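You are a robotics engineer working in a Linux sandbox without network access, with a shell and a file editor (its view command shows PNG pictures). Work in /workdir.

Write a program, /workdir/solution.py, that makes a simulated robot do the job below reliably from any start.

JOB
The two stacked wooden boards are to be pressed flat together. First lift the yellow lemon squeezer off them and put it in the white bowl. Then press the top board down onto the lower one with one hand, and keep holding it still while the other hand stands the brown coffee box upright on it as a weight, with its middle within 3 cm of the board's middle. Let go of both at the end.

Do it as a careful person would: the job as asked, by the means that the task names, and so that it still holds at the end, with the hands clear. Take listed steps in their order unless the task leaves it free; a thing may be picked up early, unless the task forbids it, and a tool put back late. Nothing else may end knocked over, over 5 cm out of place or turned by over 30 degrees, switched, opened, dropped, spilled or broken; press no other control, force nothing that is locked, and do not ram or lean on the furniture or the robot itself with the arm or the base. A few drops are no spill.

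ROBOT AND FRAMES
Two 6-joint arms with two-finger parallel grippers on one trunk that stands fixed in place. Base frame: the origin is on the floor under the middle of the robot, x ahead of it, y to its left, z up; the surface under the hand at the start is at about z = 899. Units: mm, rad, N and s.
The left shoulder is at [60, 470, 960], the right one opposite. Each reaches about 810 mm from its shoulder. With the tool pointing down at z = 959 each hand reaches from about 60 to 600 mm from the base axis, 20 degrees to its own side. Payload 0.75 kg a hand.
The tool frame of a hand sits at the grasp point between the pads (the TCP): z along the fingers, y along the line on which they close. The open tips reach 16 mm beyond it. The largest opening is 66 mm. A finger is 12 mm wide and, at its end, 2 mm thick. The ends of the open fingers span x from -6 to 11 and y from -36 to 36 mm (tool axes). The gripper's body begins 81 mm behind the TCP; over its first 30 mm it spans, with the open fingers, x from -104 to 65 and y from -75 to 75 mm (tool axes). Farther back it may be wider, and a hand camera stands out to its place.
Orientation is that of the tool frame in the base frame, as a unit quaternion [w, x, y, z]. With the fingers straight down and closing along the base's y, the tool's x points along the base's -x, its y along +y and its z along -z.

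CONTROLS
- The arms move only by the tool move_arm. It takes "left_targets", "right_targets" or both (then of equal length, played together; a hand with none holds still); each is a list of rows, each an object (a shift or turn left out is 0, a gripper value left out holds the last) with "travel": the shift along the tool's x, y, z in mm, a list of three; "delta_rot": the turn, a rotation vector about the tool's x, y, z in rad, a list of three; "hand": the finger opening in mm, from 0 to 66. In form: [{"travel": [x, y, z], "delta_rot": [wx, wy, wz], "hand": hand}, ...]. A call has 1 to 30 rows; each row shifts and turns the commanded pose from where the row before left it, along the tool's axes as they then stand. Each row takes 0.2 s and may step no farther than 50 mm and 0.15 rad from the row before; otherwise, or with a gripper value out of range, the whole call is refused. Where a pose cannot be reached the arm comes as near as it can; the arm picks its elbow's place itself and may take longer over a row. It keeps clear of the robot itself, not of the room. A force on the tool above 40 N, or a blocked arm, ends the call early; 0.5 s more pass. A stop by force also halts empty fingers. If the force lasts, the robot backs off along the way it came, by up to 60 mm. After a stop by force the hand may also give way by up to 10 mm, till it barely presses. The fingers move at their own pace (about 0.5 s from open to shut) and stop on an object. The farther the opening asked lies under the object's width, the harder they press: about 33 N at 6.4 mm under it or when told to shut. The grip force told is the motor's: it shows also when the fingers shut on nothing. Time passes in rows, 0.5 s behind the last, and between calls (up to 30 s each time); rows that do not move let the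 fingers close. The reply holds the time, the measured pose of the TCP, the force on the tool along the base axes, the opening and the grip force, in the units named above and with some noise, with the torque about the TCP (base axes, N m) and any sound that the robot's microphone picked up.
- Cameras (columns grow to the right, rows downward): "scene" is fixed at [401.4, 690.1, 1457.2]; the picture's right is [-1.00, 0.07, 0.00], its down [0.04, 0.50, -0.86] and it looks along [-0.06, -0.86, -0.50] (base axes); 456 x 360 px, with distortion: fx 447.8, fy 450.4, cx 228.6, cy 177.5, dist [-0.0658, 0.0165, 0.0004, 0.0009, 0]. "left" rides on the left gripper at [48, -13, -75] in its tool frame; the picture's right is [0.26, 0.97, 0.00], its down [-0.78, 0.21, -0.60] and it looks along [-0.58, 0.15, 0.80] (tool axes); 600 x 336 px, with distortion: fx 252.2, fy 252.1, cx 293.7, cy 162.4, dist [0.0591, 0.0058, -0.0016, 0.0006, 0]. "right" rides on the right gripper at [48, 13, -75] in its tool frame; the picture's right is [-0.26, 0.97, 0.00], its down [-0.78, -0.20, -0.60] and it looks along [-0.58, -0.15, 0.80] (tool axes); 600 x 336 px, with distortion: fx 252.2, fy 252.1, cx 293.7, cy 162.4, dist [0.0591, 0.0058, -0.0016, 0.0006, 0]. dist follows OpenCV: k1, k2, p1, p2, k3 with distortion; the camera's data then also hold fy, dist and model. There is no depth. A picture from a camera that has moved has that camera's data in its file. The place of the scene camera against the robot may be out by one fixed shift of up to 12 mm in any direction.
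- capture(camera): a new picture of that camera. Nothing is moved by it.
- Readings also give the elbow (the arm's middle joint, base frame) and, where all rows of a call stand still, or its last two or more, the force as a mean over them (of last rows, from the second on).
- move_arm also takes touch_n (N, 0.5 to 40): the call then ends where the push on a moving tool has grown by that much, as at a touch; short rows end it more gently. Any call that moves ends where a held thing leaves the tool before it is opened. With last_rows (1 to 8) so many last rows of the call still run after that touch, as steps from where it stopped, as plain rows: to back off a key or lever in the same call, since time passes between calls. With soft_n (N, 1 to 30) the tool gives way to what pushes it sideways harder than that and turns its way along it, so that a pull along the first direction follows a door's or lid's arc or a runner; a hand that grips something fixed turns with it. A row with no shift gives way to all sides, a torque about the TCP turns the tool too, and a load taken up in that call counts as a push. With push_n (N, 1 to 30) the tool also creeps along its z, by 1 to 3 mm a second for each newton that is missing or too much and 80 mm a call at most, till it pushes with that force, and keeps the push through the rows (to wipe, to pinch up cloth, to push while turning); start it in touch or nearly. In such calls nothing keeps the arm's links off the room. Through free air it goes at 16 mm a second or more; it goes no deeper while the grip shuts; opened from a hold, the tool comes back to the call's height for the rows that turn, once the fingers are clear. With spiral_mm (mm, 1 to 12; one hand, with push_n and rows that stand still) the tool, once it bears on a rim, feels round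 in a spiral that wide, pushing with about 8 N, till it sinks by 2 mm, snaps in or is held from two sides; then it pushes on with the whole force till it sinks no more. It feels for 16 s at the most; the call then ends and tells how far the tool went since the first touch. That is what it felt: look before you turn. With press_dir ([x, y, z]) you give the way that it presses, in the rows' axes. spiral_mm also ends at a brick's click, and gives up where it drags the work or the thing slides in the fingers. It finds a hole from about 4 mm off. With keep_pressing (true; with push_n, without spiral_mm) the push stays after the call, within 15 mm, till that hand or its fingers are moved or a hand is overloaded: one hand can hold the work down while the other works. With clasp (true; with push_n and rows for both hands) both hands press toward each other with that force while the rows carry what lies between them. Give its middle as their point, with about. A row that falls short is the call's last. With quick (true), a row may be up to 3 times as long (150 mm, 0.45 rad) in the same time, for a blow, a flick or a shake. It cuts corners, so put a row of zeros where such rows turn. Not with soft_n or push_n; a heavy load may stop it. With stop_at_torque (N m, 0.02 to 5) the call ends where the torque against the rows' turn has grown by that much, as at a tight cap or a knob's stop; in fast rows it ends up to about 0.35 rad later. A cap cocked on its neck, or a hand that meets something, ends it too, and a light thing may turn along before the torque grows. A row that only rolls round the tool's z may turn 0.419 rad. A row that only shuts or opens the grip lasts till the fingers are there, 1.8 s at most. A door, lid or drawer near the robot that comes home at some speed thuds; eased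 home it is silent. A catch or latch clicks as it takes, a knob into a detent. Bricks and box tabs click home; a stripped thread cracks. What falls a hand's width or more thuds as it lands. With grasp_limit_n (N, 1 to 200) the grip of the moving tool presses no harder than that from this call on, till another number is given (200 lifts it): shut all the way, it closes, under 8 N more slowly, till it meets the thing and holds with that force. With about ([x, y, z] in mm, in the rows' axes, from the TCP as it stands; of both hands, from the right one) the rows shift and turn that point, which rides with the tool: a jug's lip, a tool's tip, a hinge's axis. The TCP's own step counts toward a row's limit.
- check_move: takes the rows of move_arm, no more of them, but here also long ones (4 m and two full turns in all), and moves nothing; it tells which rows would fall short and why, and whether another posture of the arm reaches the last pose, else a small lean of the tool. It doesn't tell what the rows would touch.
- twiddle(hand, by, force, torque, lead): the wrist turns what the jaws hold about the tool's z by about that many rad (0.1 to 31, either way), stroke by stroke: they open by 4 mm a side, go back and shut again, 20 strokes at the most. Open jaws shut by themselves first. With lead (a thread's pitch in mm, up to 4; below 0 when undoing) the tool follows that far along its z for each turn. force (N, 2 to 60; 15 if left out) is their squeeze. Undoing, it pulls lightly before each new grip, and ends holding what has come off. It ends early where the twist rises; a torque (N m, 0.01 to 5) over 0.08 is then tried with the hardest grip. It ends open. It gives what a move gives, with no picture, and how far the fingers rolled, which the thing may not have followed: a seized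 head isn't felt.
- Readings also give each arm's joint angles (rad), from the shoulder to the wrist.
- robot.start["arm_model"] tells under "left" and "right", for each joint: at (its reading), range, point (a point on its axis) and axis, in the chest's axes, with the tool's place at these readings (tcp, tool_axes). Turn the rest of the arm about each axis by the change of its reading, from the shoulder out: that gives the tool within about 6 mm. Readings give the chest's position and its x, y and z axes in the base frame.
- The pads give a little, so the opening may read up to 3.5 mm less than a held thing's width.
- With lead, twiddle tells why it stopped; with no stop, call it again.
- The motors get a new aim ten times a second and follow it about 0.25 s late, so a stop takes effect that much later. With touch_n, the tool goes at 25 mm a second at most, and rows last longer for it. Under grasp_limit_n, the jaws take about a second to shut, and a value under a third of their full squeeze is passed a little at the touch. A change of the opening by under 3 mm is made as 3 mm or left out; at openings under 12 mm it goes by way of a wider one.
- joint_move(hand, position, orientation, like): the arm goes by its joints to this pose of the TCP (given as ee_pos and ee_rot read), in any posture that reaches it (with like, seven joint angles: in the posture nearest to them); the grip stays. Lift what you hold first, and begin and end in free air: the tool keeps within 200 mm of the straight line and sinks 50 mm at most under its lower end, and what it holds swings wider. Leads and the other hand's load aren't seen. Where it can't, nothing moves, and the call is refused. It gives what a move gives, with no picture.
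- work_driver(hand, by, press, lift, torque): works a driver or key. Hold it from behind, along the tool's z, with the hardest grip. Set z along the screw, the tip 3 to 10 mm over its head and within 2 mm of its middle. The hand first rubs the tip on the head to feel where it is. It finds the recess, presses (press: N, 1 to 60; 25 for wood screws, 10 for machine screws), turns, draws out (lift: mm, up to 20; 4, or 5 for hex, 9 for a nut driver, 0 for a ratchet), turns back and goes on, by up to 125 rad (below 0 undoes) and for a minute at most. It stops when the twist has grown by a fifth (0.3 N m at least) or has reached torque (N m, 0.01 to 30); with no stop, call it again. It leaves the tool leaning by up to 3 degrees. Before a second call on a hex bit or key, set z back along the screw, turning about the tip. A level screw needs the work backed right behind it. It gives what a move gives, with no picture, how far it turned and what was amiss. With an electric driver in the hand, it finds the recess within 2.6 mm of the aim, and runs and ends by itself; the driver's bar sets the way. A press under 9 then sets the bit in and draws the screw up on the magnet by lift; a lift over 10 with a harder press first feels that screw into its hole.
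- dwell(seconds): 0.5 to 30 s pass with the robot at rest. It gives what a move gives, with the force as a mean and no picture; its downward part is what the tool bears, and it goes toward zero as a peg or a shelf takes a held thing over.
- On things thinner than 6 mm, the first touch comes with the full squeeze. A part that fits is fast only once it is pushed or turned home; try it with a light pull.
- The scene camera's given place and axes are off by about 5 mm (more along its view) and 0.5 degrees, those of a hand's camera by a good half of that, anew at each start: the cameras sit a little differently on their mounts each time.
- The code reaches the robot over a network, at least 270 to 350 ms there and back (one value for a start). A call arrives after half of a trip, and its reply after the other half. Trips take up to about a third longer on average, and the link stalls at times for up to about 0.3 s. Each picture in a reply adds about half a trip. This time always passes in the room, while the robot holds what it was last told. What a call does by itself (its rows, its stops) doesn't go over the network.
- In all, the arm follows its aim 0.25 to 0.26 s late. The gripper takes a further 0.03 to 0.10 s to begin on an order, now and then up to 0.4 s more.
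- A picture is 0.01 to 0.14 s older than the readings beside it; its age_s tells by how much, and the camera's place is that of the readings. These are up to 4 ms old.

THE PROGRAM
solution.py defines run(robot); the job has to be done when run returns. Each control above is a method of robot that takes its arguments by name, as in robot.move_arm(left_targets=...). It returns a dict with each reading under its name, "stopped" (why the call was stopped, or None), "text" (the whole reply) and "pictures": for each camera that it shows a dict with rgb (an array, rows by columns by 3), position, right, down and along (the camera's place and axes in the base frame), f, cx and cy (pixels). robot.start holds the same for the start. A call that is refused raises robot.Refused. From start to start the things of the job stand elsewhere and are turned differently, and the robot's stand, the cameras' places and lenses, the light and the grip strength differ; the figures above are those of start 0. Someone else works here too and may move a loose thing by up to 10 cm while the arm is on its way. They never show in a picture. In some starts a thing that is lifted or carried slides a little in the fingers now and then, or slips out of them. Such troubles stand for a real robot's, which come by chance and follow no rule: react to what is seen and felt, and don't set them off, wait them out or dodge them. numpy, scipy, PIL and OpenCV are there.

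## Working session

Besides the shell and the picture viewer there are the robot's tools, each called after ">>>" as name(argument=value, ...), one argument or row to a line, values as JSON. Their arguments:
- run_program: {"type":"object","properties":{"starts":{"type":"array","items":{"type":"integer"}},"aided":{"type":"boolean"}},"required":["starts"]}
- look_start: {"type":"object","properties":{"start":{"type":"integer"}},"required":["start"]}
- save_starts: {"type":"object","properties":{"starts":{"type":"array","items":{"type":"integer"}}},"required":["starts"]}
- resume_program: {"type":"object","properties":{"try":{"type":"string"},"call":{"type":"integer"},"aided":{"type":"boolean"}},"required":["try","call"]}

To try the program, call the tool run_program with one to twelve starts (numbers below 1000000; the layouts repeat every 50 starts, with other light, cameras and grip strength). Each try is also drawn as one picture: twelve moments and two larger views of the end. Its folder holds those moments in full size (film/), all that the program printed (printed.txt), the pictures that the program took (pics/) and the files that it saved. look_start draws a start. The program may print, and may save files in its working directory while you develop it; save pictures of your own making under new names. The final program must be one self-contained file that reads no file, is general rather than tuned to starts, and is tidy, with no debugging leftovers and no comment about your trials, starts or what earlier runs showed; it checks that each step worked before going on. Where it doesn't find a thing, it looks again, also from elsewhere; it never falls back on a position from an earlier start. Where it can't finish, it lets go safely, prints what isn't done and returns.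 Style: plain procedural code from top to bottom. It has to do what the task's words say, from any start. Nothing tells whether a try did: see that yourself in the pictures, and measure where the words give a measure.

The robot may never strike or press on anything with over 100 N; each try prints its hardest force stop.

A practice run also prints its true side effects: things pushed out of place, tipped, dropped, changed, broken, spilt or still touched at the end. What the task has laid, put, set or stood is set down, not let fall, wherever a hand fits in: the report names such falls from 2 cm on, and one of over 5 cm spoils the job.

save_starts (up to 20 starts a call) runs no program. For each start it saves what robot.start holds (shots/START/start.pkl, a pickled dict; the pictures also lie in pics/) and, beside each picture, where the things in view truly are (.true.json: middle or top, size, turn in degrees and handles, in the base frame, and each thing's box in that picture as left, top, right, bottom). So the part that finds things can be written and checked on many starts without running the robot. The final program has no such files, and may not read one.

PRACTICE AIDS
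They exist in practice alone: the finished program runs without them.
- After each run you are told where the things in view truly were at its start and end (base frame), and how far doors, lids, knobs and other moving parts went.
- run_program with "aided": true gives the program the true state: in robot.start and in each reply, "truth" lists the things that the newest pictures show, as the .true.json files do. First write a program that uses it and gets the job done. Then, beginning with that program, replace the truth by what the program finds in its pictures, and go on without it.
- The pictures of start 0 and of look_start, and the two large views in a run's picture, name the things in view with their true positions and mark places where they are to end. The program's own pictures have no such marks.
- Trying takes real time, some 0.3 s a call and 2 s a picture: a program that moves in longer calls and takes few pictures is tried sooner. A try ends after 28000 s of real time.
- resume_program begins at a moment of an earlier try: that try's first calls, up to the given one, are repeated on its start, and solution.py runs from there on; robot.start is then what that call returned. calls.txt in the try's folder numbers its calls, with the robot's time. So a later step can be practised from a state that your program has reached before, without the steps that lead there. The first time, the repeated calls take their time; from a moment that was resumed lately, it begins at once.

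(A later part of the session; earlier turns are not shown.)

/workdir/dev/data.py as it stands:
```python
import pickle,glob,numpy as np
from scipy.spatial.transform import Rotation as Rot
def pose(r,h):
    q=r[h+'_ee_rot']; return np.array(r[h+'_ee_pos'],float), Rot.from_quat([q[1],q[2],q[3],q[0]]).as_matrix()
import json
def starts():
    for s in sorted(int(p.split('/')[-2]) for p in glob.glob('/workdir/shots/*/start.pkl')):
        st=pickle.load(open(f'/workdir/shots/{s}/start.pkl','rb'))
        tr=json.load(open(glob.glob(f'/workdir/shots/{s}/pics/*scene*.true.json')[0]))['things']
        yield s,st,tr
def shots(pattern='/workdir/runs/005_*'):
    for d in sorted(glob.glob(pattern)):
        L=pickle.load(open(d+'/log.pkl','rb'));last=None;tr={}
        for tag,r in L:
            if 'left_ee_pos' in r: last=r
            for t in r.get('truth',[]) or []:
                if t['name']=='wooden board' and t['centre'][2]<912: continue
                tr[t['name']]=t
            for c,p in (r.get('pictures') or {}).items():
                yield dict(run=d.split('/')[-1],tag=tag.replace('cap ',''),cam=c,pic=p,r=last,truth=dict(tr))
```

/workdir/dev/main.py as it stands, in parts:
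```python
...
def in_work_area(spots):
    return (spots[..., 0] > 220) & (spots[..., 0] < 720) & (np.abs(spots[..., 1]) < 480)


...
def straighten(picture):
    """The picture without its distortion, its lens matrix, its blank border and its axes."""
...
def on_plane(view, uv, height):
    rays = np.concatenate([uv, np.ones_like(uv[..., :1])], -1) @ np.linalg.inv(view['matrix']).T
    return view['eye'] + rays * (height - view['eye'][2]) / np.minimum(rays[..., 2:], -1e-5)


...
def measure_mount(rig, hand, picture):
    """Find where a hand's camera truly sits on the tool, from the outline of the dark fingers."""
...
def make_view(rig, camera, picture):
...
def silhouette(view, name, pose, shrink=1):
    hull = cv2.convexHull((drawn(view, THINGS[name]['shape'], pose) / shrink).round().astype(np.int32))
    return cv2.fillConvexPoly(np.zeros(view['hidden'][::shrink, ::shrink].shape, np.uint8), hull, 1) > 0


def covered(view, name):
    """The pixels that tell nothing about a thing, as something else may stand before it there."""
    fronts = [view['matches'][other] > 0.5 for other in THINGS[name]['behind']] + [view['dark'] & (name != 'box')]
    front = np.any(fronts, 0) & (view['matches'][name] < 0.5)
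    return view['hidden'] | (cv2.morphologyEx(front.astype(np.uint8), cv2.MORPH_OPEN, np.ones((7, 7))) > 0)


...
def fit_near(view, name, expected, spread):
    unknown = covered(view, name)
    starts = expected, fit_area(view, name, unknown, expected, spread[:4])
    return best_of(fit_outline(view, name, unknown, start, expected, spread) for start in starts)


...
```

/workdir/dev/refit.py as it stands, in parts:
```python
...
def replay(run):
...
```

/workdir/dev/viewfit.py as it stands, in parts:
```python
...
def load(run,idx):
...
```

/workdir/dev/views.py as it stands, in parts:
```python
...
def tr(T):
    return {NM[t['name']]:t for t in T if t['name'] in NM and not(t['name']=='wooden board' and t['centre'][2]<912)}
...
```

```bash
cd /workdir && cut -c1-170 runs/013_start111/trace.txt | sed -n 28,200p | sed 's/ box\[.*//; s/<put_squeezer_in_bowl//' | grep -v "close_in" | head -70; cat dev/grid.py; cat dev/regress.py
```

```text
12   mv r t20 take_squeezer:456:502 [440, 4, 948] F[-19, -23, 0] w37.2   
13   mv r t22 rise:387<lower_into_bowl:467 [440, 4, 1020] F[-22, -27, -12] w37.2   
14   mv r t24 lower_into_bowl:473:504 [434, -40, 994] F[18, 23, 5] w37.2   
15   mv r t25 lower_into_bowl:473:504 [432, -48, 1014] F[18, 22, 6] w37.2   
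16   mv r t27 lower_into_bowl:473:504 [432, -48, 1015] F[11, 13, 0] w66.1   
STOP staged drop at 135
17   mv r t28 put_squeezer_in_bowl:508 [433, -48, 1015] F[15, 18, 4] w54.0   
18   mv r t29 rise:387:509 [432, -50, 1040] F[-5, -6, -10] w54.0   
19   mv r t30 put_squeezer_in_bowl:510 [432, -49, 1042] F[-6, -7, -10] w66.1   
20   mv r t33 seek:418:494 [330, -224, 1145] F[11, 12, 9] w66.1   
21 cap right seek:419:494 squeezer[433, -49, 942] t0
21     find bowl None
22 cap scene seek:423:494 squeezer[433, -49, 942] t0
22     find bowl at [ 407 -186  902] yaw -3 lean [ 0.2 -0.1] seen 0.77 score 0.72 err [-12  -9   2]
23   mv r t36 seek:418:494 [323, -232, 1140] F[12, 11, 10] w66.1   
24 cap right seek:419:494 squeezer[433, -49, 942] t0
24     find bowl at [ 412 -179  902] yaw 9 lean [ 1.3 -1. ] seen 0.99 score 0.70 err [-7 -2  2]
25   mv r t38 seek:418:499 [352, -113, 1125] F[-14, -16, -15] w66.1   
26 cap right seek:419:499 squeezer[433, -49, 942] t0
26     find squeezer at [429 -46 922] yaw 5 lean [ 0.2 -0.7] seen 0.96 score 0.92 err [-4  3 -2]
27   mv r t40 take_squeezer:453:502 [352, -111, 1125] F[-1, -4, 0] w54.0   
29     follow squeezer at [431 -47 921] yaw 5 lean [ 0.1 -0.9] seen 0.85 score 0.87 shift [ 2.5 -0.4 -0.5] err [-2  2 -3]
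32     follow squeezer at [432 -48 922] yaw 5 lean [ 0.8 -0.7] seen 0.74 score 0.81 shift [ 0.5 -1.2  0.5] err [-1  1 -2]
35   mv r t50 take_squeezer:456:502 [431, -46, 947] F[-13, -16, -1] w37.2   
36   mv r t53 rise:387<lower_into_bowl:467 [432, -45, 1004] F[-9, -10, -9] w37.2   
37   mv r t54 rise:387<lower_into_bowl:467 [432, -45, 1011] F[-1, -2, -9] w37.2   
38   mv r t57 lower_into_bowl:473:504 [413, -164, 1023] F[-8, -6, -6] w0.0  STOP stopped in row 9 (right hand): the held thing left the tool; the com
39   mv r t59 put_squeezer_in_bowl:508 [414, -165, 1023] F[0, -2, -1] w54.3   
40   mv r t60 rise:387:509 [414, -165, 1035] F[-7, -7, -8] w54.3   
41   mv r t62 put_squeezer_in_bowl:510 [414, -165, 1036] F[4, 4, 4] w66.1   
42   mv r t64 seek:418:494 [329, -224, 1134] F[0, 0, -8] w66.1   
43 cap right seek:419:494 squeezer[419, -178, 925] t0
43     find bowl None
44 cap scene seek:423:494 squeezer[419, -178, 925] t0
44     find bowl at [ 408 -185  903] yaw 13 lean [ 0.2 -0.1] seen 0.78 score 0.64 err [-11  -8   3]
45   mv r t66 seek:418:494 [324, -229, 1145] F[11, 10, 9] w66.1   
46 cap right seek:419:494 squeezer[419, -178, 925] t0
46     find bowl at [ 411 -179  902] yaw 18 lean [ 1.1 -1.1] seen 1.00 score 0.72 err [-8 -2  2]
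47   mv r t68 seek:418:499 [328, -217, 1132] F[2, 1, 8] w66.1   
48 cap right seek:419:499 squeezer[419, -178, 925] t0
48     find squeezer at [ 417 -175  911] yaw 3 lean [-0.1  0.3] seen 0.88 score 0.85 err [-2  3  4]
49   mv r t70 take_squeezer:453:502 [328, -216, 1130] F[-3, -1, 1] w54.0   
51     follow squeezer at [ 417 -177  908] yaw 2 lean [-0.   0.3] seen 0.77 score 0.82 shift [ 0.5 -2.  -3. ] err [-2  1  1]
54     follow squeezer at [ 418 -177  906] yaw 0 lean [0.1 0.3] seen 0.39 score 0.59 shift [ 0.5 -0.  -1.3] err [-1  1 -1]
59   mv r t82 take_squeezer:456:502 [419, -176, 931] F[4, 3, 2] w37.2   
60   mv r t86 rise:387<lower_into_bowl:467 [418, -177, 1002] F[3, 2, 3] w0.8  STOP stopped in row 9 (right hand): the held thing left the tool; the commanded pose is now 
61   mv r t88 put_squeezer_in_bowl:508 [418, -177, 1002] F[-4, -2, -2] w53.6   
62   mv r t89 rise:387:509 [418, -177, 1031] F[-5, -4, -9] w53.6   
63   mv r t90 put_squeezer_in_bowl:510 [419, -177, 1032] F[-1, 0, -4] w65.7   
64   mv r t92 seek:418:494 [329, -225, 1136] F[1, 0, -9] w65.7   
65 cap right seek:419:494 squeezer[417, -177, 925] t0
65     find bowl at [ 411 -179  902] yaw 15 lean [ 1.  -0.9] seen 1.00 score 0.72 err [-7 -1  2]
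66   mv r t94 seek:418:499 [332, -222, 1132] F[8, 7, 10] w65.7   
67 cap right seek:419:499 squeezer[417, -177, 925] t0
67     find squeezer at [ 417 -176  910] yaw -14 lean [0.3 0.7] seen 0.96 score 0.87 err [0 1 3]
68   mv r t96 take_squeezer:453:502 [332, -222, 1130] F[9, 8, 10] w53.6   
70     follow squeezer at [ 416 -177  907] yaw -15 lean [0.1 0.5] seen 0.63 score 0.76 shift [-1.2 -0.3 -2.4] err [-1  0  0]
73     follow squeezer at [ 416 -177  906] yaw -16 lean [0.2 0.4] seen 0.38 score 0.59 shift [ 0.3 -0.2 -1.3] err [-1  0 -1]
76   mv r t107 take_squeezer:456:502 [418, -175, 932] F[-7, -5, 3] w36.9   
77   mv r t109 rise:387<lower_into_bowl:467 [418, -175, 1002] F[-2, 0, -9] w36.9   
78   mv r t111 rise:387<lower_into_bowl:467 [418, -176, 1020] F[1, 2, -8] w36.9   
79   mv r t112 lower_into_bowl:473:504 [415, -179, 1021] F[16, 11, 4] w36.9   
80 cap right lower_into_bowl:476:504 squeezer[414, -181, 1013] t1
80     follow bowl None
81   mv r t115 seek:418<lower_into_bowl:480 [286, -45, 1110] F[-10, -20, -14] w36.9   
82 cap right seek:419<lower_into_bowl:480 squeezer[286, -48, 1104] t8
82     find bowl None
83 cap scene seek:423<lower_into_bowl:480 squeezer[286, -48, 1104] t8
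83     find bowl at [ 404 -188  905] yaw -1 lean [ 0.3 -0.2] seen 1.00 score 0.89 err [-14 -10   5]
84   mv r t117 seek:418<lower_into_bowl:480 [281, -46, 1098] F[5, 13, 10] w36.9   
import sys,cv2,numpy as np,os
def grid(files,out,cols=3,w=600,h=336):
    ims=[]
    for f in files:
        im=cv2.imread(f) if isinstance(f,str) else f
        s=min(w/im.shape[1],h/im.shape[0]); im=cv2.resize(im,None,fx=s,fy=s,interpolation=cv2.INTER_CUBIC if s>1 else cv2.INTER_AREA)
        c=np.zeros((h,w,3),np.uint8); c[:im.shape[0],:im.shape[1]]=im[:h,:w]
        if isinstance(f,str): cv2.putText(c,os.path.basename(f)[:-4],(5,h-8),0,0.6,(0,255,0),2)
        ims.append(c)
    while len(ims)%cols: ims.append(np.zeros((h,w,3),np.uint8))
    cv2.imwrite(out,np.vstack([np.hstack(ims[i:i+cols]) for i in range(0,len(ims),cols)]))
if __name__=='__main__':
    grid(sys.argv[3:],sys.argv[1],int(sys.argv[2]))
# re-run find() on all logged pictures in which it was (or could be) used
import sys,glob,pickle,time,numpy as np
sys.path.insert(0,'dev')
import main as M
from refit import replay
NM={'lemon squeezer':'squeezer','cereal bowl':'bowl','wooden board':'board','ground coffee box':'box'}
if __name__=='__main__':
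    if hasattr(M,'POW'): M.POW=float(sys.argv[1])
    bad=[];n=0;t0=time.process_time();sc={}
    for run in sorted(sum([glob.glob(a) for a in sys.argv[2:]],[])):
        F=pickle.load(open(run+'/fits.pkl','rb'))
        for i,w,c,rig,p,r in replay(run):
            names={nm for j,fn,nm,a,k,pose in F if j==i and fn=='find'}|({'box'} if 'box_on_middle' in w else set())
            if not names: continue
            view=M.make_view(rig,c,p);T={NM[t['name']]:t for t in r.get('truth',[])[::-1] if t['name'] in NM}
            for nm in names:
                if nm not in T: continue
                f=M.find(view,nm);n+=1
                e=f and np.hypot(*(f['at'][:2]-T[nm]['centre'][:2]))
                if f: sc.setdefault(nm,[]).append([e,abs(f['at'][2]-T[nm]['foot_top_z'][0]+12*(nm=='board'))])
                if not f or e>24 or f['score']<0.7: bad.append('%s:%d %s %s'%(run[5:],i,nm,f and 'err %.0f score %.2f'%(e,f['score'])))
    print(sys.argv[1],n,'finds',round((time.process_time()-t0)/n,2),'s each');print('\n'.join(bad))
    for k,v in sc.items(): print(k,np.mean(v,0).round(1),np.max(v,0).round(1))
```

```bash
cd /workdir && export OMP_NUM_THREADS=1 OPENBLAS_NUM_THREADS=1 && python3 dev/viewfit.py dev/t.png bowl 013_start111:21 013_start111:80 013_start111:82 013_start111:22
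```

```text
(no output)
```

View /workdir/dev/t.png

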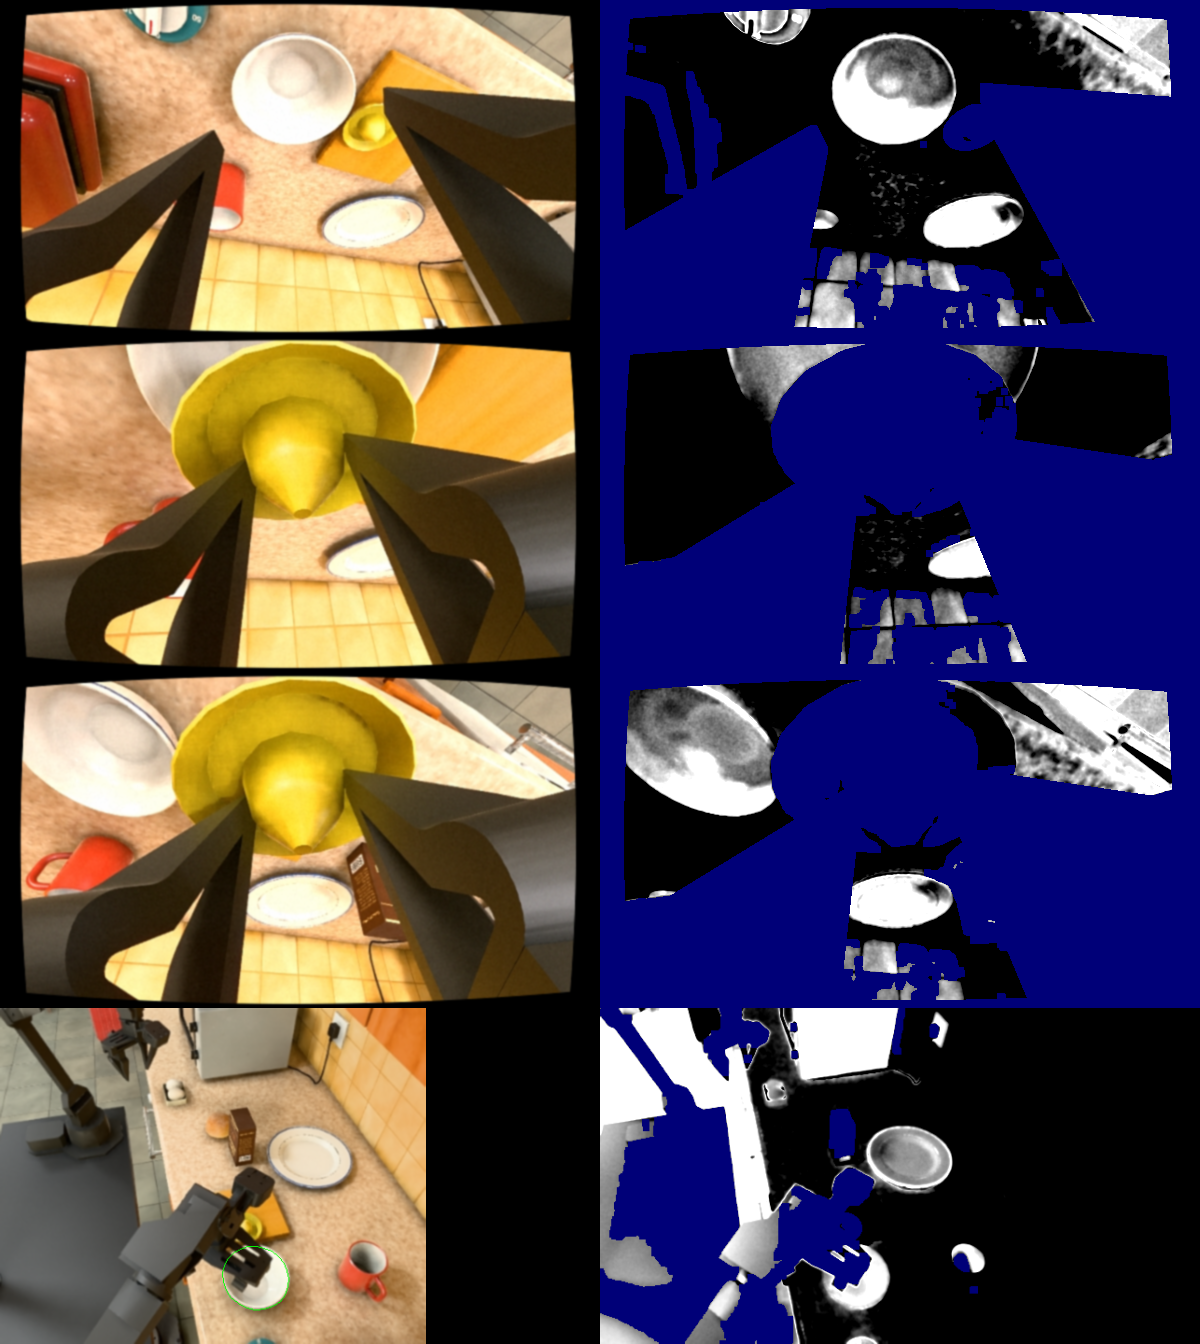

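```bash
cd /workdir && cat dev/label.py dev/views.py dev/scat.py dev/refit.py; python3 - <<'E'
import pickle,glob,numpy as np
P=[pickle.load(open(f,'rb'))['pictures']['scene']['position'] for f in sorted(glob.glob('/workdir/shots/?/start.pkl')+glob.glob('/workdir/shots/1?/start.pkl'))]
print(np.round(P).astype(int).tolist())
E
```

```text
import sys;sys.path.insert(0,'/workdir/dev')
from views import *
import cv2
from vis import *
np.set_printoptions(precision=2,suppress=True,linewidth=200)
def counter(v):
    uv=np.dstack(np.meshgrid(np.arange(v['red'].shape[1]),np.arange(v['red'].shape[0]))).astype(float)
    P=on_plane(v,uv,900.)
    return (P[...,0]>340)&(P[...,0]<750)&(np.abs(P[...,1])<450)&~v['hidden']
out=[];REF={}
for x in allviews():
    v=make_view(x['pic'],x['mount'],x['w']);roi=counter(v)
    L=np.percentile(v['light'][~v['hidden']],75)
    c=roi&(v['light']>L-.7)&(v['yellow']<.9)
    if x['tag']=='start': REF[x['s'],x['cam']]=np.median(v['red'][c]),np.median(v['yellow'][c])
    ref=REF[x['s'],x['cam']]
    r=v['red']-ref[0];y=v['yellow']-ref[1];l=v['light']-L
    s=lambda z:np.clip(.5+z,0,1)
    m={'squeezer':s(np.minimum.reduce([(.08-r)/.16,(y-.3)/.5,(l+1.2)/.5])),'board':s(np.minimum.reduce([(r-.06)/.1,(y-.6)/.8,(l+1)/.5,(.5-r)/.2])),
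       'bowl':s(np.minimum((-.12-y)/.25,(l+.8)/.5)),'box':s(np.minimum.reduce([(r-.13)/.15,(-.5-l)/.6,(.7-r)/.2]))}
    for n,t in x['truth'].items():
        if x['tag'] in('sqlift','overbowl','boxlift','boxdown','overboard','lowered'): continue
        p=np.array([*t['centre'][:2],t['foot_top_z'][0] if n!='board' else 900,np.radians(t['yaw']),0,0])
        if (v['matrix']@(p[:3]-v['eye']))[2]<60 or t['tilt']>10: continue
        unk=v['hidden']|((l<-1)&(n!='box'))|((m['squeezer']>.5)&(n in('board','bowl')))
        f=fit_outline(v,SHAPES[n],m[n],unk,p,p,np.array([8,8,5,.08,.045,.045]) if x['mount'] else np.array([8,8,8,.02,.01,.01]))
        if f and f['edged']>.6 and f['seen']>.4:
            sil=silhouette(v,SHAPES[n],f['pose']).astype(np.uint8);k=np.ones((5,5),np.uint8)
            ins=(cv2.erode(sil,k)>0)&~v['hidden'];o=(cv2.dilate(sil,k,iterations=3)>cv2.dilate(sil,k))&~v['hidden']
            if ins.sum()<50 or o.sum()<20: continue
            F=np.dstack([v['red'],v['yellow'],l]);g=lambda q:F[q][np.random.randint(q.sum(),size=200)]
            out.append(dict(s=x['s'],tag=x['tag'],cam=x['cam'],n=n,ref=ref,L=L,ins=g(ins),o=g(o),d=f['pose']-p,edged=f['edged'],fill=f['fill'],own=(np.median(v['red'][c]),np.median(v['yellow'][c])) if c.sum()>500 else ref))
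pickle.dump(out,open('dev/label.pkl','wb'))
for n in SHAPES:
  for hand in(1,0):
    o=[q for q in out if q['n']==n and (q['cam']!='scene')==hand];med=np.array([np.median(q['ins'],0) for q in o]);ref=np.array([q['ref'] for q in o]);own=np.array([q['own'] for q in o])
    print(n,hand,len(o),'raw',med.mean(0),med.std(0),'ref',(med[:,:2]-ref).mean(0),(med[:,:2]-ref).std(0),'own',(med[:,:2]-own).std(0),'edged',np.mean([q['edged'] for q in o]).round(2))
    print('    d',np.mean([q['d']*[1,1,1,57,57,57] for q in o],0),np.std([q['d']*[1,1,1,57,57,57] for q in o],0))
print(np.mean(list(REF.values()),0),np.std(list(REF.values()),0),np.min(list(REF.values()),0),np.max(list(REF.values()),0))
import sys;sys.path.insert(0,'/workdir/dev')
from data import *
import vis,os
MP='/workdir/dev/mounts.pkl';M=pickle.load(open(MP,'rb')) if os.path.exists(MP) else {}
def mount(s,st,h):
    if h=='scene': return None
    if (s,h) not in M:
        M[s,h]=vis.calibrate(st['pictures'][h],*pose(st,h),st[h+'_gripper_width']);pickle.dump(M,open(MP,'wb'))
    return M[s,h]
NM={'lemon squeezer':'squeezer','cereal bowl':'bowl','wooden board':'board','ground coffee box':'box'}
def tr(T):
    return {NM[t['name']]:t for t in T if t['name'] in NM and not(t['name']=='wooden board' and t['centre'][2]<912)}
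def allviews(runs='/workdir/runs/005_*',st=True):
    if st:
      for s,S,T in starts():
        for h in('left','right','scene'):
            TT=[t for f in glob.glob(f'/workdir/shots/{s}/pics/*.true.json') for t in json.load(open(f))['things']]
            yield dict(s=s,tag='start',cam=h,pic=S['pictures'][h],mount=mount(s,S,h),w=S.get(h+'_gripper_width'),truth=tr(TT),start=S,r=S)
    for x in shots(runs):
        s=int(x['run'].split('start')[1])
        if x['tag']=='start': S=x['r'];continue
        yield dict(s=s,tag=x['tag'],cam=x['cam'],pic=x['pic'],mount=mount(s,S,x['cam']),w=x['r'].get(x['cam']+'_gripper_width'),truth=tr(x['truth'].values()),start=S,r=x['r'])
import pickle,numpy as np,cv2
out=pickle.load(open('/workdir/dev/label.pkl','rb'))
rng={0:(-.4,.8,.1),1:(-.6,2.4,.2),2:(-2.6,.6,.2)}
rows=[]
for a,b in((0,1),(0,2),(1,2)):
  row=[]
  for n in('squeezer','bowl','board','box'):
    W=470;H=400;im=np.full((H,W,3),255,np.float32)
    f=lambda v,k,N:np.clip(((v-rng[k][0])/(rng[k][1]-rng[k][0])*N).astype(int),0,N-1)
    for key,col in(('o',(0,1,1)),('ins',(1,1,0))):
        P=np.vstack([q[key]-[*q['ref'],0] for q in out if q['n']==n]);h=np.zeros((H,W));np.add.at(h,(H-1-f(P[:,b],b,H),f(P[:,a],a,W)),1)
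        h=cv2.GaussianBlur(h,(0,0),1.2);im*=1-np.clip(np.sqrt(h)*.7,0,.9)[...,None]*col
    im=im.astype(np.uint8)
    for v in np.arange(rng[a][0],rng[a][1],rng[a][2]):
        x=int(f(np.array(v+1e-6),a,W));im[:,x]=im[:,x]*(.85 if abs(v)>.01 else .3);cv2.putText(im,'%.1f'%v,(x,H-3),0,.3,(0,0,0))
    for v in np.arange(rng[b][0],rng[b][1],rng[b][2]):
        y=H-1-int(f(np.array(v+1e-6),b,H));im[y]=im[y]*(.85 if abs(v)>.01 else .3);cv2.putText(im,'%.1f'%v,(0,y),0,.3,(0,0,0))
    cv2.putText(im,n+' x=%s y=%s'%(['red','yellow','light'][a],['red','yellow','light'][b]),(150,15),0,.5,(0,0,0));row.append(im)
  rows.append(np.hstack(row))
cv2.imwrite('/workdir/dev/t.png',np.vstack(rows))
import sys,glob,pickle,numpy as np
sys.path.insert(0,'dev')
import main as M
def replay(run):
    L=pickle.load(open(run+'/log.pkl','rb'))
    rig={'now':L[0][1],'mounts':{},'tints':{}}
    P=L[0][1]['pictures']
    for h in('left','right'): rig['mounts'][h]=M.measure_mount(rig,h,P[h])
    for c,p in P.items(): M.make_view(rig,c,p)
    for i,(w,r) in enumerate(L):
        if w.startswith('cap'):
            (c,p),=r['pictures'].items()
            yield i,w,c,rig,p,r
        elif i: rig['now']=r
def top(r,name='wooden board'):
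    b=[t for t in r.get('truth',[]) if t['name']==name and t['centre'][2]>912]
    return np.array(b[0]['centre']) if b else None
if __name__=='__main__':
    V=[(6,.04),(6,.08),(15,.04),(15,.08),(30,.1)]
    E={v:[] for v in V}
    for run in sorted(glob.glob('runs/00[78]*')):
        for i,w,c,rig,p,r in replay(run):
            if c!='left' or 'stand_box_on_board:559' not in w: continue
            view=M.make_view(rig,c,p);f=M.find(view,'board');t=top(r)
            s=''
            for z,l in V:
                g=M.fit_outline(view,'board',M.covered(view,'board'),f['pose'],np.r_[f['pose'][:2],900,f['pose'][3],0,0],[300,300,z,3,l,l])
                e=g['at']-[t[0],t[1],900];E[(z,l)].append(e)
                s+=' | %4.0f %4.0f %4.0f L%4.1f %4.1f'%(*e,*np.degrees(g['pose'][4:]))
            print(run[-8:],i,s)
    for v in V:
        e=np.array(E[v]);print(v,e.mean(0).round(1),e.std(0).round(1),np.hypot(e[:,0],e[:,1]).max().round(1))
[[401, 690, 1457], [241, 466, 1715], [134, 606, 1597], [388, 593, 1558], [296, 829, 1844], [407, -814, 1935], [300, 837, 1882], [430, 766, 1846], [-27, 874, 1693], [176, 640, 1492], [388, -888, 1780], [453, 562, 1549], [108, -686, 1926], [451, 834, 1884], [226, 615, 1481], [203, -454, 1624], [122, 633, 1548], [448, 565, 1469], [113, 392, 1669], [429, -589, 1598]]
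```

```bash
cd /workdir && export OMP_NUM_THREADS=1 OPENBLAS_NUM_THREADS=1 && cat > dev/label2.py <<'E'
# raw pixel samples in and round each thing, from all saved starts and logged pictures
import sys,glob,pickle,json,numpy as np,cv2
sys.path.insert(0,'/workdir/dev')
import main as M
from views import tr
from refit import replay
from multiprocessing import Pool
cv2.setNumThreads(1)
def samples(key,tag,cam,rig,p,T):
    view=M.make_view(rig,cam,p);rgb=M.straighten(p)[0];out=[]
    r,g,b=np.log(rgb+4).transpose(2,0,1);L=np.percentile(np.maximum(r,g)[~view['hidden']],75)
    spots=M.on_plane(view,np.indices(view['hidden'].shape)[::-1].transpose(1,2,0),900)
    pick=lambda q,n=300:rgb[q][np.random.randint(q.sum(),size=n)]
    if tag=='start':
        c=M.in_work_area(spots)&~view['hidden']&(np.maximum(r,g)-L>-.7)&(g-b<.9)
        out.append(dict(key=key,cam=cam,n='counter',ins=pick(c,2000),L=L))
    sat=r-b
    if 'bowl' in T:
        e=np.array([*T['bowl']['centre'][:2],900,0,0,0.]);s=M.silhouette(view,'bowl',e)&~view['hidden']
        if s.sum()>200:
            lo=np.percentile(sat[s],30);view['matches']['bowl']=np.clip(.5+np.minimum((lo+.14-sat)/.15,(np.maximum(r,g)-L+.9)/.4),0,1).astype(np.float32)
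    for n,t in T.items():
        e=np.array([*t['centre'][:2],t['foot_top_z'][0] if n!='board' else 900,np.radians(t['yaw']),0,0])
        if (view['matrix']@(e[:3]-view['eye']))[2]<40 or t['tilt']>10: continue
        if M.silhouette(view,n,e).sum()<100: continue
        f=M.fit_near(view,n,e,[10,10,6,.08,view['lean'],view['lean']])
        if not f or f['seen']<.12: continue
        sil=M.silhouette(view,n,f['pose']).astype(np.uint8);k=np.ones((5,5),np.uint8);ok=~M.covered(view,n)
        ins=(cv2.erode(sil,k)>0)&ok;o=(cv2.dilate(sil,k,iterations=3)>cv2.dilate(sil,k))&ok
        if ins.sum()<50 or o.sum()<20: continue
        out.append(dict(key=key,tag=tag,cam=cam,n=n,L=L,ins=pick(ins),o=pick(o),pose=f['pose'],seen=f['seen']))
    return out
def job(d):
    out=[]
    if 'shots' in d:
        s=int(d.split('/')[-1]);S=pickle.load(open(d+'/start.pkl','rb'))
        rig={'now':S,'mounts':{},'tints':{}}
        for h in('left','right'): rig['mounts'][h]=M.measure_mount(rig,h,S['pictures'][h])
        T=tr([t for f in glob.glob(d+'/pics/*.true.json') for t in json.load(open(f))['things']])
        for c,p in S['pictures'].items(): out+=samples(s,'start',c,rig,p,T)
    else:
        s=int(d.split('start')[-1])
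        for i,w,c,rig,p,r in replay(d):
            if i<70 or s<100: out+=samples(s,'%s:%d'%(d[5:],i),c,rig,p,tr(r['truth']))
    return out
if __name__=='__main__':
    with Pool(2) as P: o=sum(P.map(job,glob.glob('shots/*')+glob.glob('runs/00[78]*')+glob.glob('runs/01[013]*'),1),[])
    pickle.dump(o,open('dev/label2.pkl','wb'));print(len(o))
E
time python3 dev/label2.py
```

```text
2985
real	2m24.465s
user	4m22.327s
sys	0m2.138s
```

```bash
cd /workdir && export OMP_NUM_THREADS=1 OPENBLAS_NUM_THREADS=1 && python3 - <<'E'
import pickle,numpy as np
np.set_printoptions(precision=2,suppress=True,linewidth=220)
o=pickle.load(open('dev/label2.pkl','rb'))
C={(q['key'],q['cam']):q for q in o if q['n']=='counter'}
for cam in('right','left','scene'):
    m=np.array([np.median(q['ins'],0) for q in C.values() if q['cam']==cam]);cl=np.array([(q['ins'][:,0]>245).mean() for q in C.values() if q['cam']==cam])
    print(cam,'counter R pct',np.percentile(m[:,0],[0,5,25,50,75,95,100]),'clip',np.percentile(cl,[50,75,90,95,98,100]))
def F(rgb):
    r,g,b=np.log(rgb+4).T;return r-g,g-b,np.maximum(r,g)
rows=[]
for q in o:
    if q['n']=='bowl' and q['cam']=='right' and q['tag']=='start':
        c=C[q['key'],'right'];cr,cy,_=F(c['ins']);r,y,l=F(q['ins']);orr,oy,ol=F(q['o'])
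        rows.append([q['key'],np.median(c['ins'][:,0]),np.median(cr),np.median(cy),*np.percentile(r,[50,90]),*np.percentile(y,[50,90]),*np.percentile(orr,[15,50]),*np.percentile(oy,[15,50])])
rows=np.array(rows);rows=rows[np.argsort(rows[:,1])]
print('key R  cred cyel | bowl red50 90 yel50 90 | out red15 50 yel15 50');print(len(rows));print(np.r_[rows[:6],rows[6:-16:10],rows[-16:]])
E
```

```text
right counter R pct [147.27 168.83 192.96 208.37 225.55 248.89 254.02] clip [0.01 0.14 0.4  0.55 0.63 0.7 ]
left counter R pct [145.36 173.6  193.04 208.98 221.34 241.52 253.86] clip [0.02 0.17 0.32 0.42 0.58 0.66]
scene counter R pct [148.29 167.91 183.5  198.55 219.48 238.28 247.4 ] clip [0.02 0.11 0.32 0.43 0.47 0.55]
key R  cred cyel | bowl red50 90 yel50 90 | out red15 50 yel15 50
120
[[256.   147.27   0.21   0.27   0.07   0.1    0.11   0.14   0.15   0.25   0.18   0.33]
 [106.   157.48   0.15   0.25  -0.     0.02   0.09   0.12   0.11   0.16   0.23   0.29]
 [257.   160.64   0.15   0.18  -0.     0.03   0.02   0.05   0.12   0.17   0.17   0.2 ]
 [203.   161.83   0.17   0.19   0.03   0.05   0.03   0.05   0.13   0.21   0.15   0.23]
 [ 64.   161.9    0.18   0.27   0.03   0.05   0.1    0.12   0.16   0.2    0.25   0.3 ]
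 [ 60.   168.38   0.19   0.24   0.04   0.07   0.08   0.11   0.16   0.21   0.21   0.28]
 [117.   168.85   0.16   0.25   0.02   0.05   0.11   0.14   0.09   0.2    0.16   0.33]
 [ 69.   182.57   0.17   0.23   0.03   0.04   0.08   0.09   0.08   0.22   0.12   0.31]
 [ 18.   189.45   0.2    0.32   0.07   0.12   0.14   0.2    0.19   0.22   0.32   0.35]
 [209.   195.12   0.19   0.28   0.06   0.1    0.14   0.2    0.14   0.24   0.22   0.38]
 [219.   201.89   0.19   0.28   0.04   0.06   0.1    0.13   0.17   0.21   0.26   0.32]
 [  6.   206.49   0.18   0.27   0.04   0.05   0.11   0.14   0.13   0.2    0.21   0.3 ]
 [100.   210.93   0.22   0.28   0.07   0.11   0.1    0.15   0.21   0.24   0.28   0.32]
 [163.   216.53   0.15   0.26   0.01   0.03   0.11   0.14   0.13   0.17   0.24   0.29]
 [250.   221.8    0.19   0.24   0.04   0.09   0.07   0.12   0.17   0.2    0.23   0.25]
 [102.   227.74   0.24   0.36   0.09   0.12   0.17   0.2    0.24   0.26   0.37   0.41]
 [251.   234.97   0.21   0.26   0.09   0.11   0.13   0.16   0.14   0.25   0.16   0.31]
 [262.   236.5    0.19   0.24   0.06   0.07   0.11   0.13   0.15   0.22   0.21   0.28]
 [104.   236.74   0.22   0.3    0.08   0.1    0.16   0.17   0.2    0.24   0.29   0.32]
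 [159.   237.81   0.24   0.29   0.11   0.16   0.15   0.23   0.19   0.29   0.22   0.39]
 [252.   240.35   0.23   0.32   0.07   0.11   0.14   0.18   0.22   0.25   0.33   0.36]
 [218.   241.72   0.28   0.32   0.14   0.21   0.16   0.23   0.26   0.3    0.3    0.36]
 [208.   243.16   0.2    0.25   0.07   0.1    0.14   0.17   0.13   0.24   0.19   0.33]
 [200.   245.66   0.21   0.24   0.05   0.1    0.08   0.12   0.2    0.22   0.25   0.28]
 [255.   247.45   0.21   0.29   0.06   0.08   0.12   0.14   0.2    0.23   0.29   0.32]
 [261.   248.71   0.16   0.21   0.02   0.05   0.05   0.07   0.14   0.17   0.2    0.22]
 [156.   252.3    0.23   0.29   0.1    0.12   0.15   0.17   0.15   0.26   0.21   0.34]
 [111.   252.3    0.18   0.27   0.02   0.11   0.09   0.12   0.21   0.25   0.27   0.3 ]
 [110.   252.75   0.06   0.22   0.02   0.07   0.07   0.11   0.11   0.18   0.21   0.29]
 [109.   252.99   0.14   0.25   0.03   0.06   0.11   0.17   0.06   0.18   0.16   0.31]
 [166.   253.18   0.29   0.36   0.18   0.2    0.23   0.26   0.23   0.34   0.28   0.43]
 [214.   254.02   0.19   0.28   0.06   0.08   0.13   0.15   0.18   0.22   0.26   0.31]]
```

```bash
cd /workdir && export OMP_NUM_THREADS=1 OPENBLAS_NUM_THREADS=1 && cat > dev/rule.py <<'E'
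import pickle,numpy as np,itertools
np.set_printoptions(precision=2,suppress=True,linewidth=220)
o=pickle.load(open('/workdir/dev/label2.pkl','rb'))
def F(rgb):
    r,g,b=np.log(rgb+4).T;return r-g,g-b,np.maximum(r,g)
def usual(y): return np.interp(y,[-0.3,0,0.4,0.8,2.4],[-0.3,0,0.13,0.18,0.25])
def prep(clipT,clipR):
    C={}
    for q in o:
        if q['n']=='counter':
            p=q['ins'];p=p[p[:,0]<clipT];r,y,_=F(p);C[q['key'],q['cam']]=np.median(r),np.median(y)
    D={}
    for q in o:
        if q['n']=='counter': continue
        t=C[q['key'],q['cam']];fs=[]
        for k in('ins','o'):
            r,y,l=F(q[k]);r=r-t[0];y=y-t[1];l=l-q['L']
            r=np.where(q[k][:,0]>clipR,np.maximum(r,usual(y)),r)
            fs.append([r,y,l,r-usual(y)])
        D.setdefault(q['n'],[]).append((q,fs))
    return {n:([q for q,_ in v],np.array([f for _,f in v]).transpose(2,1,0,3)) for n,v in D.items()}
RULES={
 'squeezer':lambda red,yellow,light,hue:[(-0.11 - hue) / 0.2, (yellow + 0.7 * light - 0.2) / 0.5, (light + 1.2) / 0.4],
 'bowl':lambda red,yellow,light,hue: [(-0.1 - red - 0.2 * light) / 0.12, (0.2 - yellow) / 0.2, (light + 0.8) / 0.4],
 'board':lambda red,yellow,light,hue: [(0.13 - np.abs(hue)) / 0.2, (yellow + light - 0.3) / 0.5, (light + 1.1) / 0.4],
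 'box':lambda red,yellow,light,hue: [(hue - 0.05) / 0.14, (0.7 - red) / 0.2, (1.8 - yellow) / 0.6, (-0.45 - light) / 0.5, (light + 1.9) / 0.4]}
def ev(D,n,rule,show=0,cams=None):
    Q,X=D[n];m=np.min(rule(*X),0)>0;miss=1-m[0].mean(1);false=m[1].mean(1)
    sel=np.array([cams is None or q['cam'] in cams for q in Q])
    s='%-8s n%d miss %s false %s'%(n,sel.sum(),np.percentile(miss[sel],[50,90,98,100]),np.percentile(false[sel],[50,90,98,100]))
    if show:
        for i in np.argsort(-(miss+false)*sel)[:show]: s+='\n     %s %s %s miss %.2f false %.2f seen %.2f'%(Q[i]['key'],Q[i]['tag'],Q[i]['cam'],miss[i],false[i],Q[i]['seen'])
    return s,np.mean(miss[sel]**2+false[sel]**2)
if __name__=='__main__':
    for cl in((300,300),(245,300),(245,248),(240,242)):
        D=prep(*cl);print(cl)
        for n in RULES: print(*ev(D,n,RULES[n],3 if cl in((300,300),(245,248)) else 0))
E
python3 dev/rule.py
```

```text
(300, 300)
squeezer n557 miss [0.   0.03 0.09 0.22] false [0.   0.   0.05 0.28]
     100 013_start100:58 right miss 0.02 false 0.28 seen 0.83
     55 011_start55:11 right miss 0.00 false 0.23 seen 0.81
     0 008_start0:77 left miss 0.22 false 0.00 seen 0.53 0.0012791143028126868
bowl     n536 miss [0.02 0.16 1.   1.  ] false [0.01 0.17 0.31 0.61]
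     14 010_start14:51 left miss 1.00 false 0.00 seen 0.19
     14 010_start14:49 left miss 1.00 false 0.00 seen 0.89
     110 013_start110:12 right miss 1.00 false 0.00 seen 0.98 0.04621776533996683
board    n848 miss [0.   0.05 0.13 0.23] false [0.   0.   0.12 0.88]
     8 008_start8:46 left miss 0.06 false 0.88 seen 0.15
     0 008_start0:68 left miss 0.06 false 0.75 seen 0.12
     106 013_start106:63 right miss 0.00 false 0.81 seen 0.14 0.007770531970649895
box      n684 miss [0.12 0.19 0.29 0.44] false [0.02 0.1  0.2  0.41]
     7 start right miss 0.30 false 0.31 seen 0.14
     69 start right miss 0.24 false 0.36 seen 0.12
     267 start right miss 0.19 false 0.41 seen 0.12 0.023440529564652375
(245, 300)
squeezer n557 miss [0.   0.02 0.09 0.22] false [0.   0.01 0.15 0.64] 0.00355968481946938
bowl     n536 miss [0.01 0.11 0.22 1.  ] false [0.03 0.22 0.36 0.85] 0.029418076285240468
board    n848 miss [0.   0.07 0.56 1.  ] false [0.   0.   0.31 0.97] 0.026811805555555554
box      n684 miss [0.13 0.2  0.3  0.44] false [0.02 0.09 0.19 0.41] 0.024139701104613383
(245, 248)
squeezer n557 miss [0.   0.13 0.34 0.71] false [0.   0.   0.07 0.28]
     110 start right miss 0.71 false 0.00 seen 0.34
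     110 013_start110:27 right miss 0.68 false 0.02 seen 1.00
     110 013_start110:33 right miss 0.56 false 0.00 seen 0.62 0.010513604627967283
bowl     n536 miss [0.01 0.11 0.22 1.  ] false [0.02 0.2  0.34 0.83]
     106 013_start106:63 right miss 1.00 false 0.00 seen 0.15
     15 010_start15:56 left miss 1.00 false 0.00 seen 0.18
     14 010_start14:49 left miss 1.00 false 0.00 seen 0.89 0.027745232172470977
board    n848 miss [0.   0.06 0.16 0.35] false [0.   0.   0.31 0.99]
     110 013_start110:15 right miss 0.07 false 0.99 seen 0.15
     8 008_start8:46 left miss 0.06 false 0.88 seen 0.15
     0 008_start0:68 left miss 0.06 false 0.75 seen 0.12 0.010550183438155137
box      n684 miss [0.13 0.2  0.3  0.44] false [0.02 0.09 0.19 0.41]
     7 start right miss 0.30 false 0.31 seen 0.14
     69 start right miss 0.24 false 0.36 seen 0.12
     267 start right miss 0.19 false 0.41 seen 0.12 0.024139701104613383
(240, 242)
squeezer n557 miss [0.01 0.19 0.47 0.77] false [0.   0.   0.09 0.53] 0.01893369239976062
bowl     n536 miss [0.01 0.11 0.22 1.  ] false [0.03 0.21 0.36 0.9 ] 0.029709473466003316
board    n848 miss [0.01 0.06 0.17 0.45] false [0.   0.   0.31 0.99] 0.011122916666666666
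box      n684 miss [0.13 0.2  0.3  0.44] false [0.02 0.09 0.19 0.42] 0.024349285250162445
```

```bash
cd /workdir && export OMP_NUM_THREADS=1 OPENBLAS_NUM_THREADS=1 && cat > dev/rule2.py <<'E'
from rule import *
import rule
rule.o[:]=[q for q in rule.o if q['n']=='counter' or (q['n']=='bowl' and q['cam']!='left' and (q['seen']>.3 or q['key']!=106))]
for cl in((300,300),(248,300),(248,248)):
    D=prep(*cl);print(cl);res=[]
    for w in(0,.3,.5,.7,1):
      best=[]
      for a in np.arange(-.14,-.02,.01):
        for c in(0,.05,.1,.15,.2,.25):
            f=lambda red,yellow,light,hue:[a-w*red-(1-w)*yellow-c*light,(light+.8)]
            best.append((ev(D,'bowl',f)[1],a,c))
      s,a,c=min(best);f=lambda red,yellow,light,hue:[a-w*red-(1-w)*yellow-c*light,(light+.8)]
      print(' w',w,'a %.2f c %.2f'%(a,c),round(s,4),ev(D,'bowl',f,3 if w in(0,.5) else 0)[0])
E
cd dev && python3 rule2.py; cd .. && python3 dev/viewfit.py dev/s1.png squeezer 013_start110:12 013_start110:27 && python3 dev/viewfit.py dev/s2.png board 013_start110:12 013_start110:27 && python3 -c "
import cv2,numpy as np
a=cv2.imread('dev/s1.png');b=cv2.imread('dev/s2.png');cv2.imwrite('dev/t.png',np.hstack([a,b[:,600:]]))"
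```

```text
(300, 300)
 w 0 a -0.11 c 0.25 0.0196 bowl     n460 miss [0.   0.2  0.37 0.48] false [0.01 0.15 0.22 0.57]
     110 013_start110:39 right miss 0.04 false 0.57 seen 0.23
     107 013_start107:26 right miss 0.48 false 0.00 seen 1.00
     107 013_start107:28 right miss 0.48 false 0.00 seen 0.89
 w 0.3 a -0.10 c 0.20 0.015 bowl     n460 miss [0.   0.17 0.28 0.37] false [0.01 0.15 0.21 0.34]
 w 0.5 a -0.10 c 0.20 0.0137 bowl     n460 miss [0.   0.17 0.29 0.35] false [0.01 0.14 0.19 0.33]
     107 013_start107:43 scene miss 0.14 false 0.27 seen 0.40
     110 start right miss 0.35 false 0.06 seen 0.95
     109 start scene miss 0.28 false 0.13 seen 1.00
 w 0.7 a -0.10 c 0.20 0.0129 bowl     n460 miss [0.   0.14 0.28 0.78] false [0.01 0.13 0.19 0.3 ]
 w 1 a -0.05 c 0.00 0.0173 bowl     n460 miss [0.   0.14 0.26 0.65] false [0.01 0.18 0.24 0.33]
(248, 300)
 w 0 a -0.10 c 0.20 0.0226 bowl     n460 miss [0.   0.18 0.32 0.46] false [0.02 0.19 0.27 0.91]
     110 013_start110:39 right miss 0.00 false 0.91 seen 0.23
     109 start right miss 0.00 false 0.64 seen 1.00
     107 013_start107:39 right miss 0.46 false 0.00 seen 0.89
 w 0.3 a -0.11 c 0.25 0.0184 bowl     n460 miss [0.   0.15 0.29 0.42] false [0.02 0.17 0.26 0.89]
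 w 0.5 a -0.11 c 0.20 0.0161 bowl     n460 miss [0.   0.16 0.27 0.4 ] false [0.   0.13 0.21 0.86]
     110 013_start110:39 right miss 0.00 false 0.86 seen 0.23
     109 start right miss 0.00 false 0.56 seen 1.00
     109 start scene miss 0.32 false 0.13 seen 1.00
 w 0.7 a -0.11 c 0.20 0.0141 bowl     n460 miss [0.01 0.14 0.25 0.39] false [0.   0.13 0.22 0.84]
 w 1 a -0.10 c 0.15 0.0117 bowl     n460 miss [0.01 0.12 0.19 0.3 ] false [0.   0.13 0.25 0.81]
(248, 248)
 w 0 a -0.10 c 0.20 0.0226 bowl     n460 miss [0.   0.18 0.32 0.46] false [0.02 0.19 0.27 0.91]
     110 013_start110:39 right miss 0.00 false 0.91 seen 0.23
     109 start right miss 0.00 false 0.64 seen 1.00
     107 013_start107:39 right miss 0.46 false 0.00 seen 0.89
 w 0.3 a -0.10 c 0.20 0.0182 bowl     n460 miss [0.   0.16 0.26 0.37] false [0.02 0.17 0.24 0.89]
 w 0.5 a -0.11 c 0.20 0.0156 bowl     n460 miss [0.   0.16 0.27 0.4 ] false [0.   0.13 0.21 0.85]
     110 013_start110:39 right miss 0.00 false 0.85 seen 0.23
     109 start right miss 0.00 false 0.56 seen 1.00
     109 start scene miss 0.32 false 0.13 seen 1.00
 w 0.7 a -0.10 c 0.20 0.0129 bowl     n460 miss [0.   0.11 0.21 0.28] false [0.01 0.16 0.24 0.86]
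 w 1 a -0.10 c 0.15 0.01 bowl     n460 miss [0.01 0.12 0.19 0.3 ] false [0.   0.12 0.2  0.79]
```

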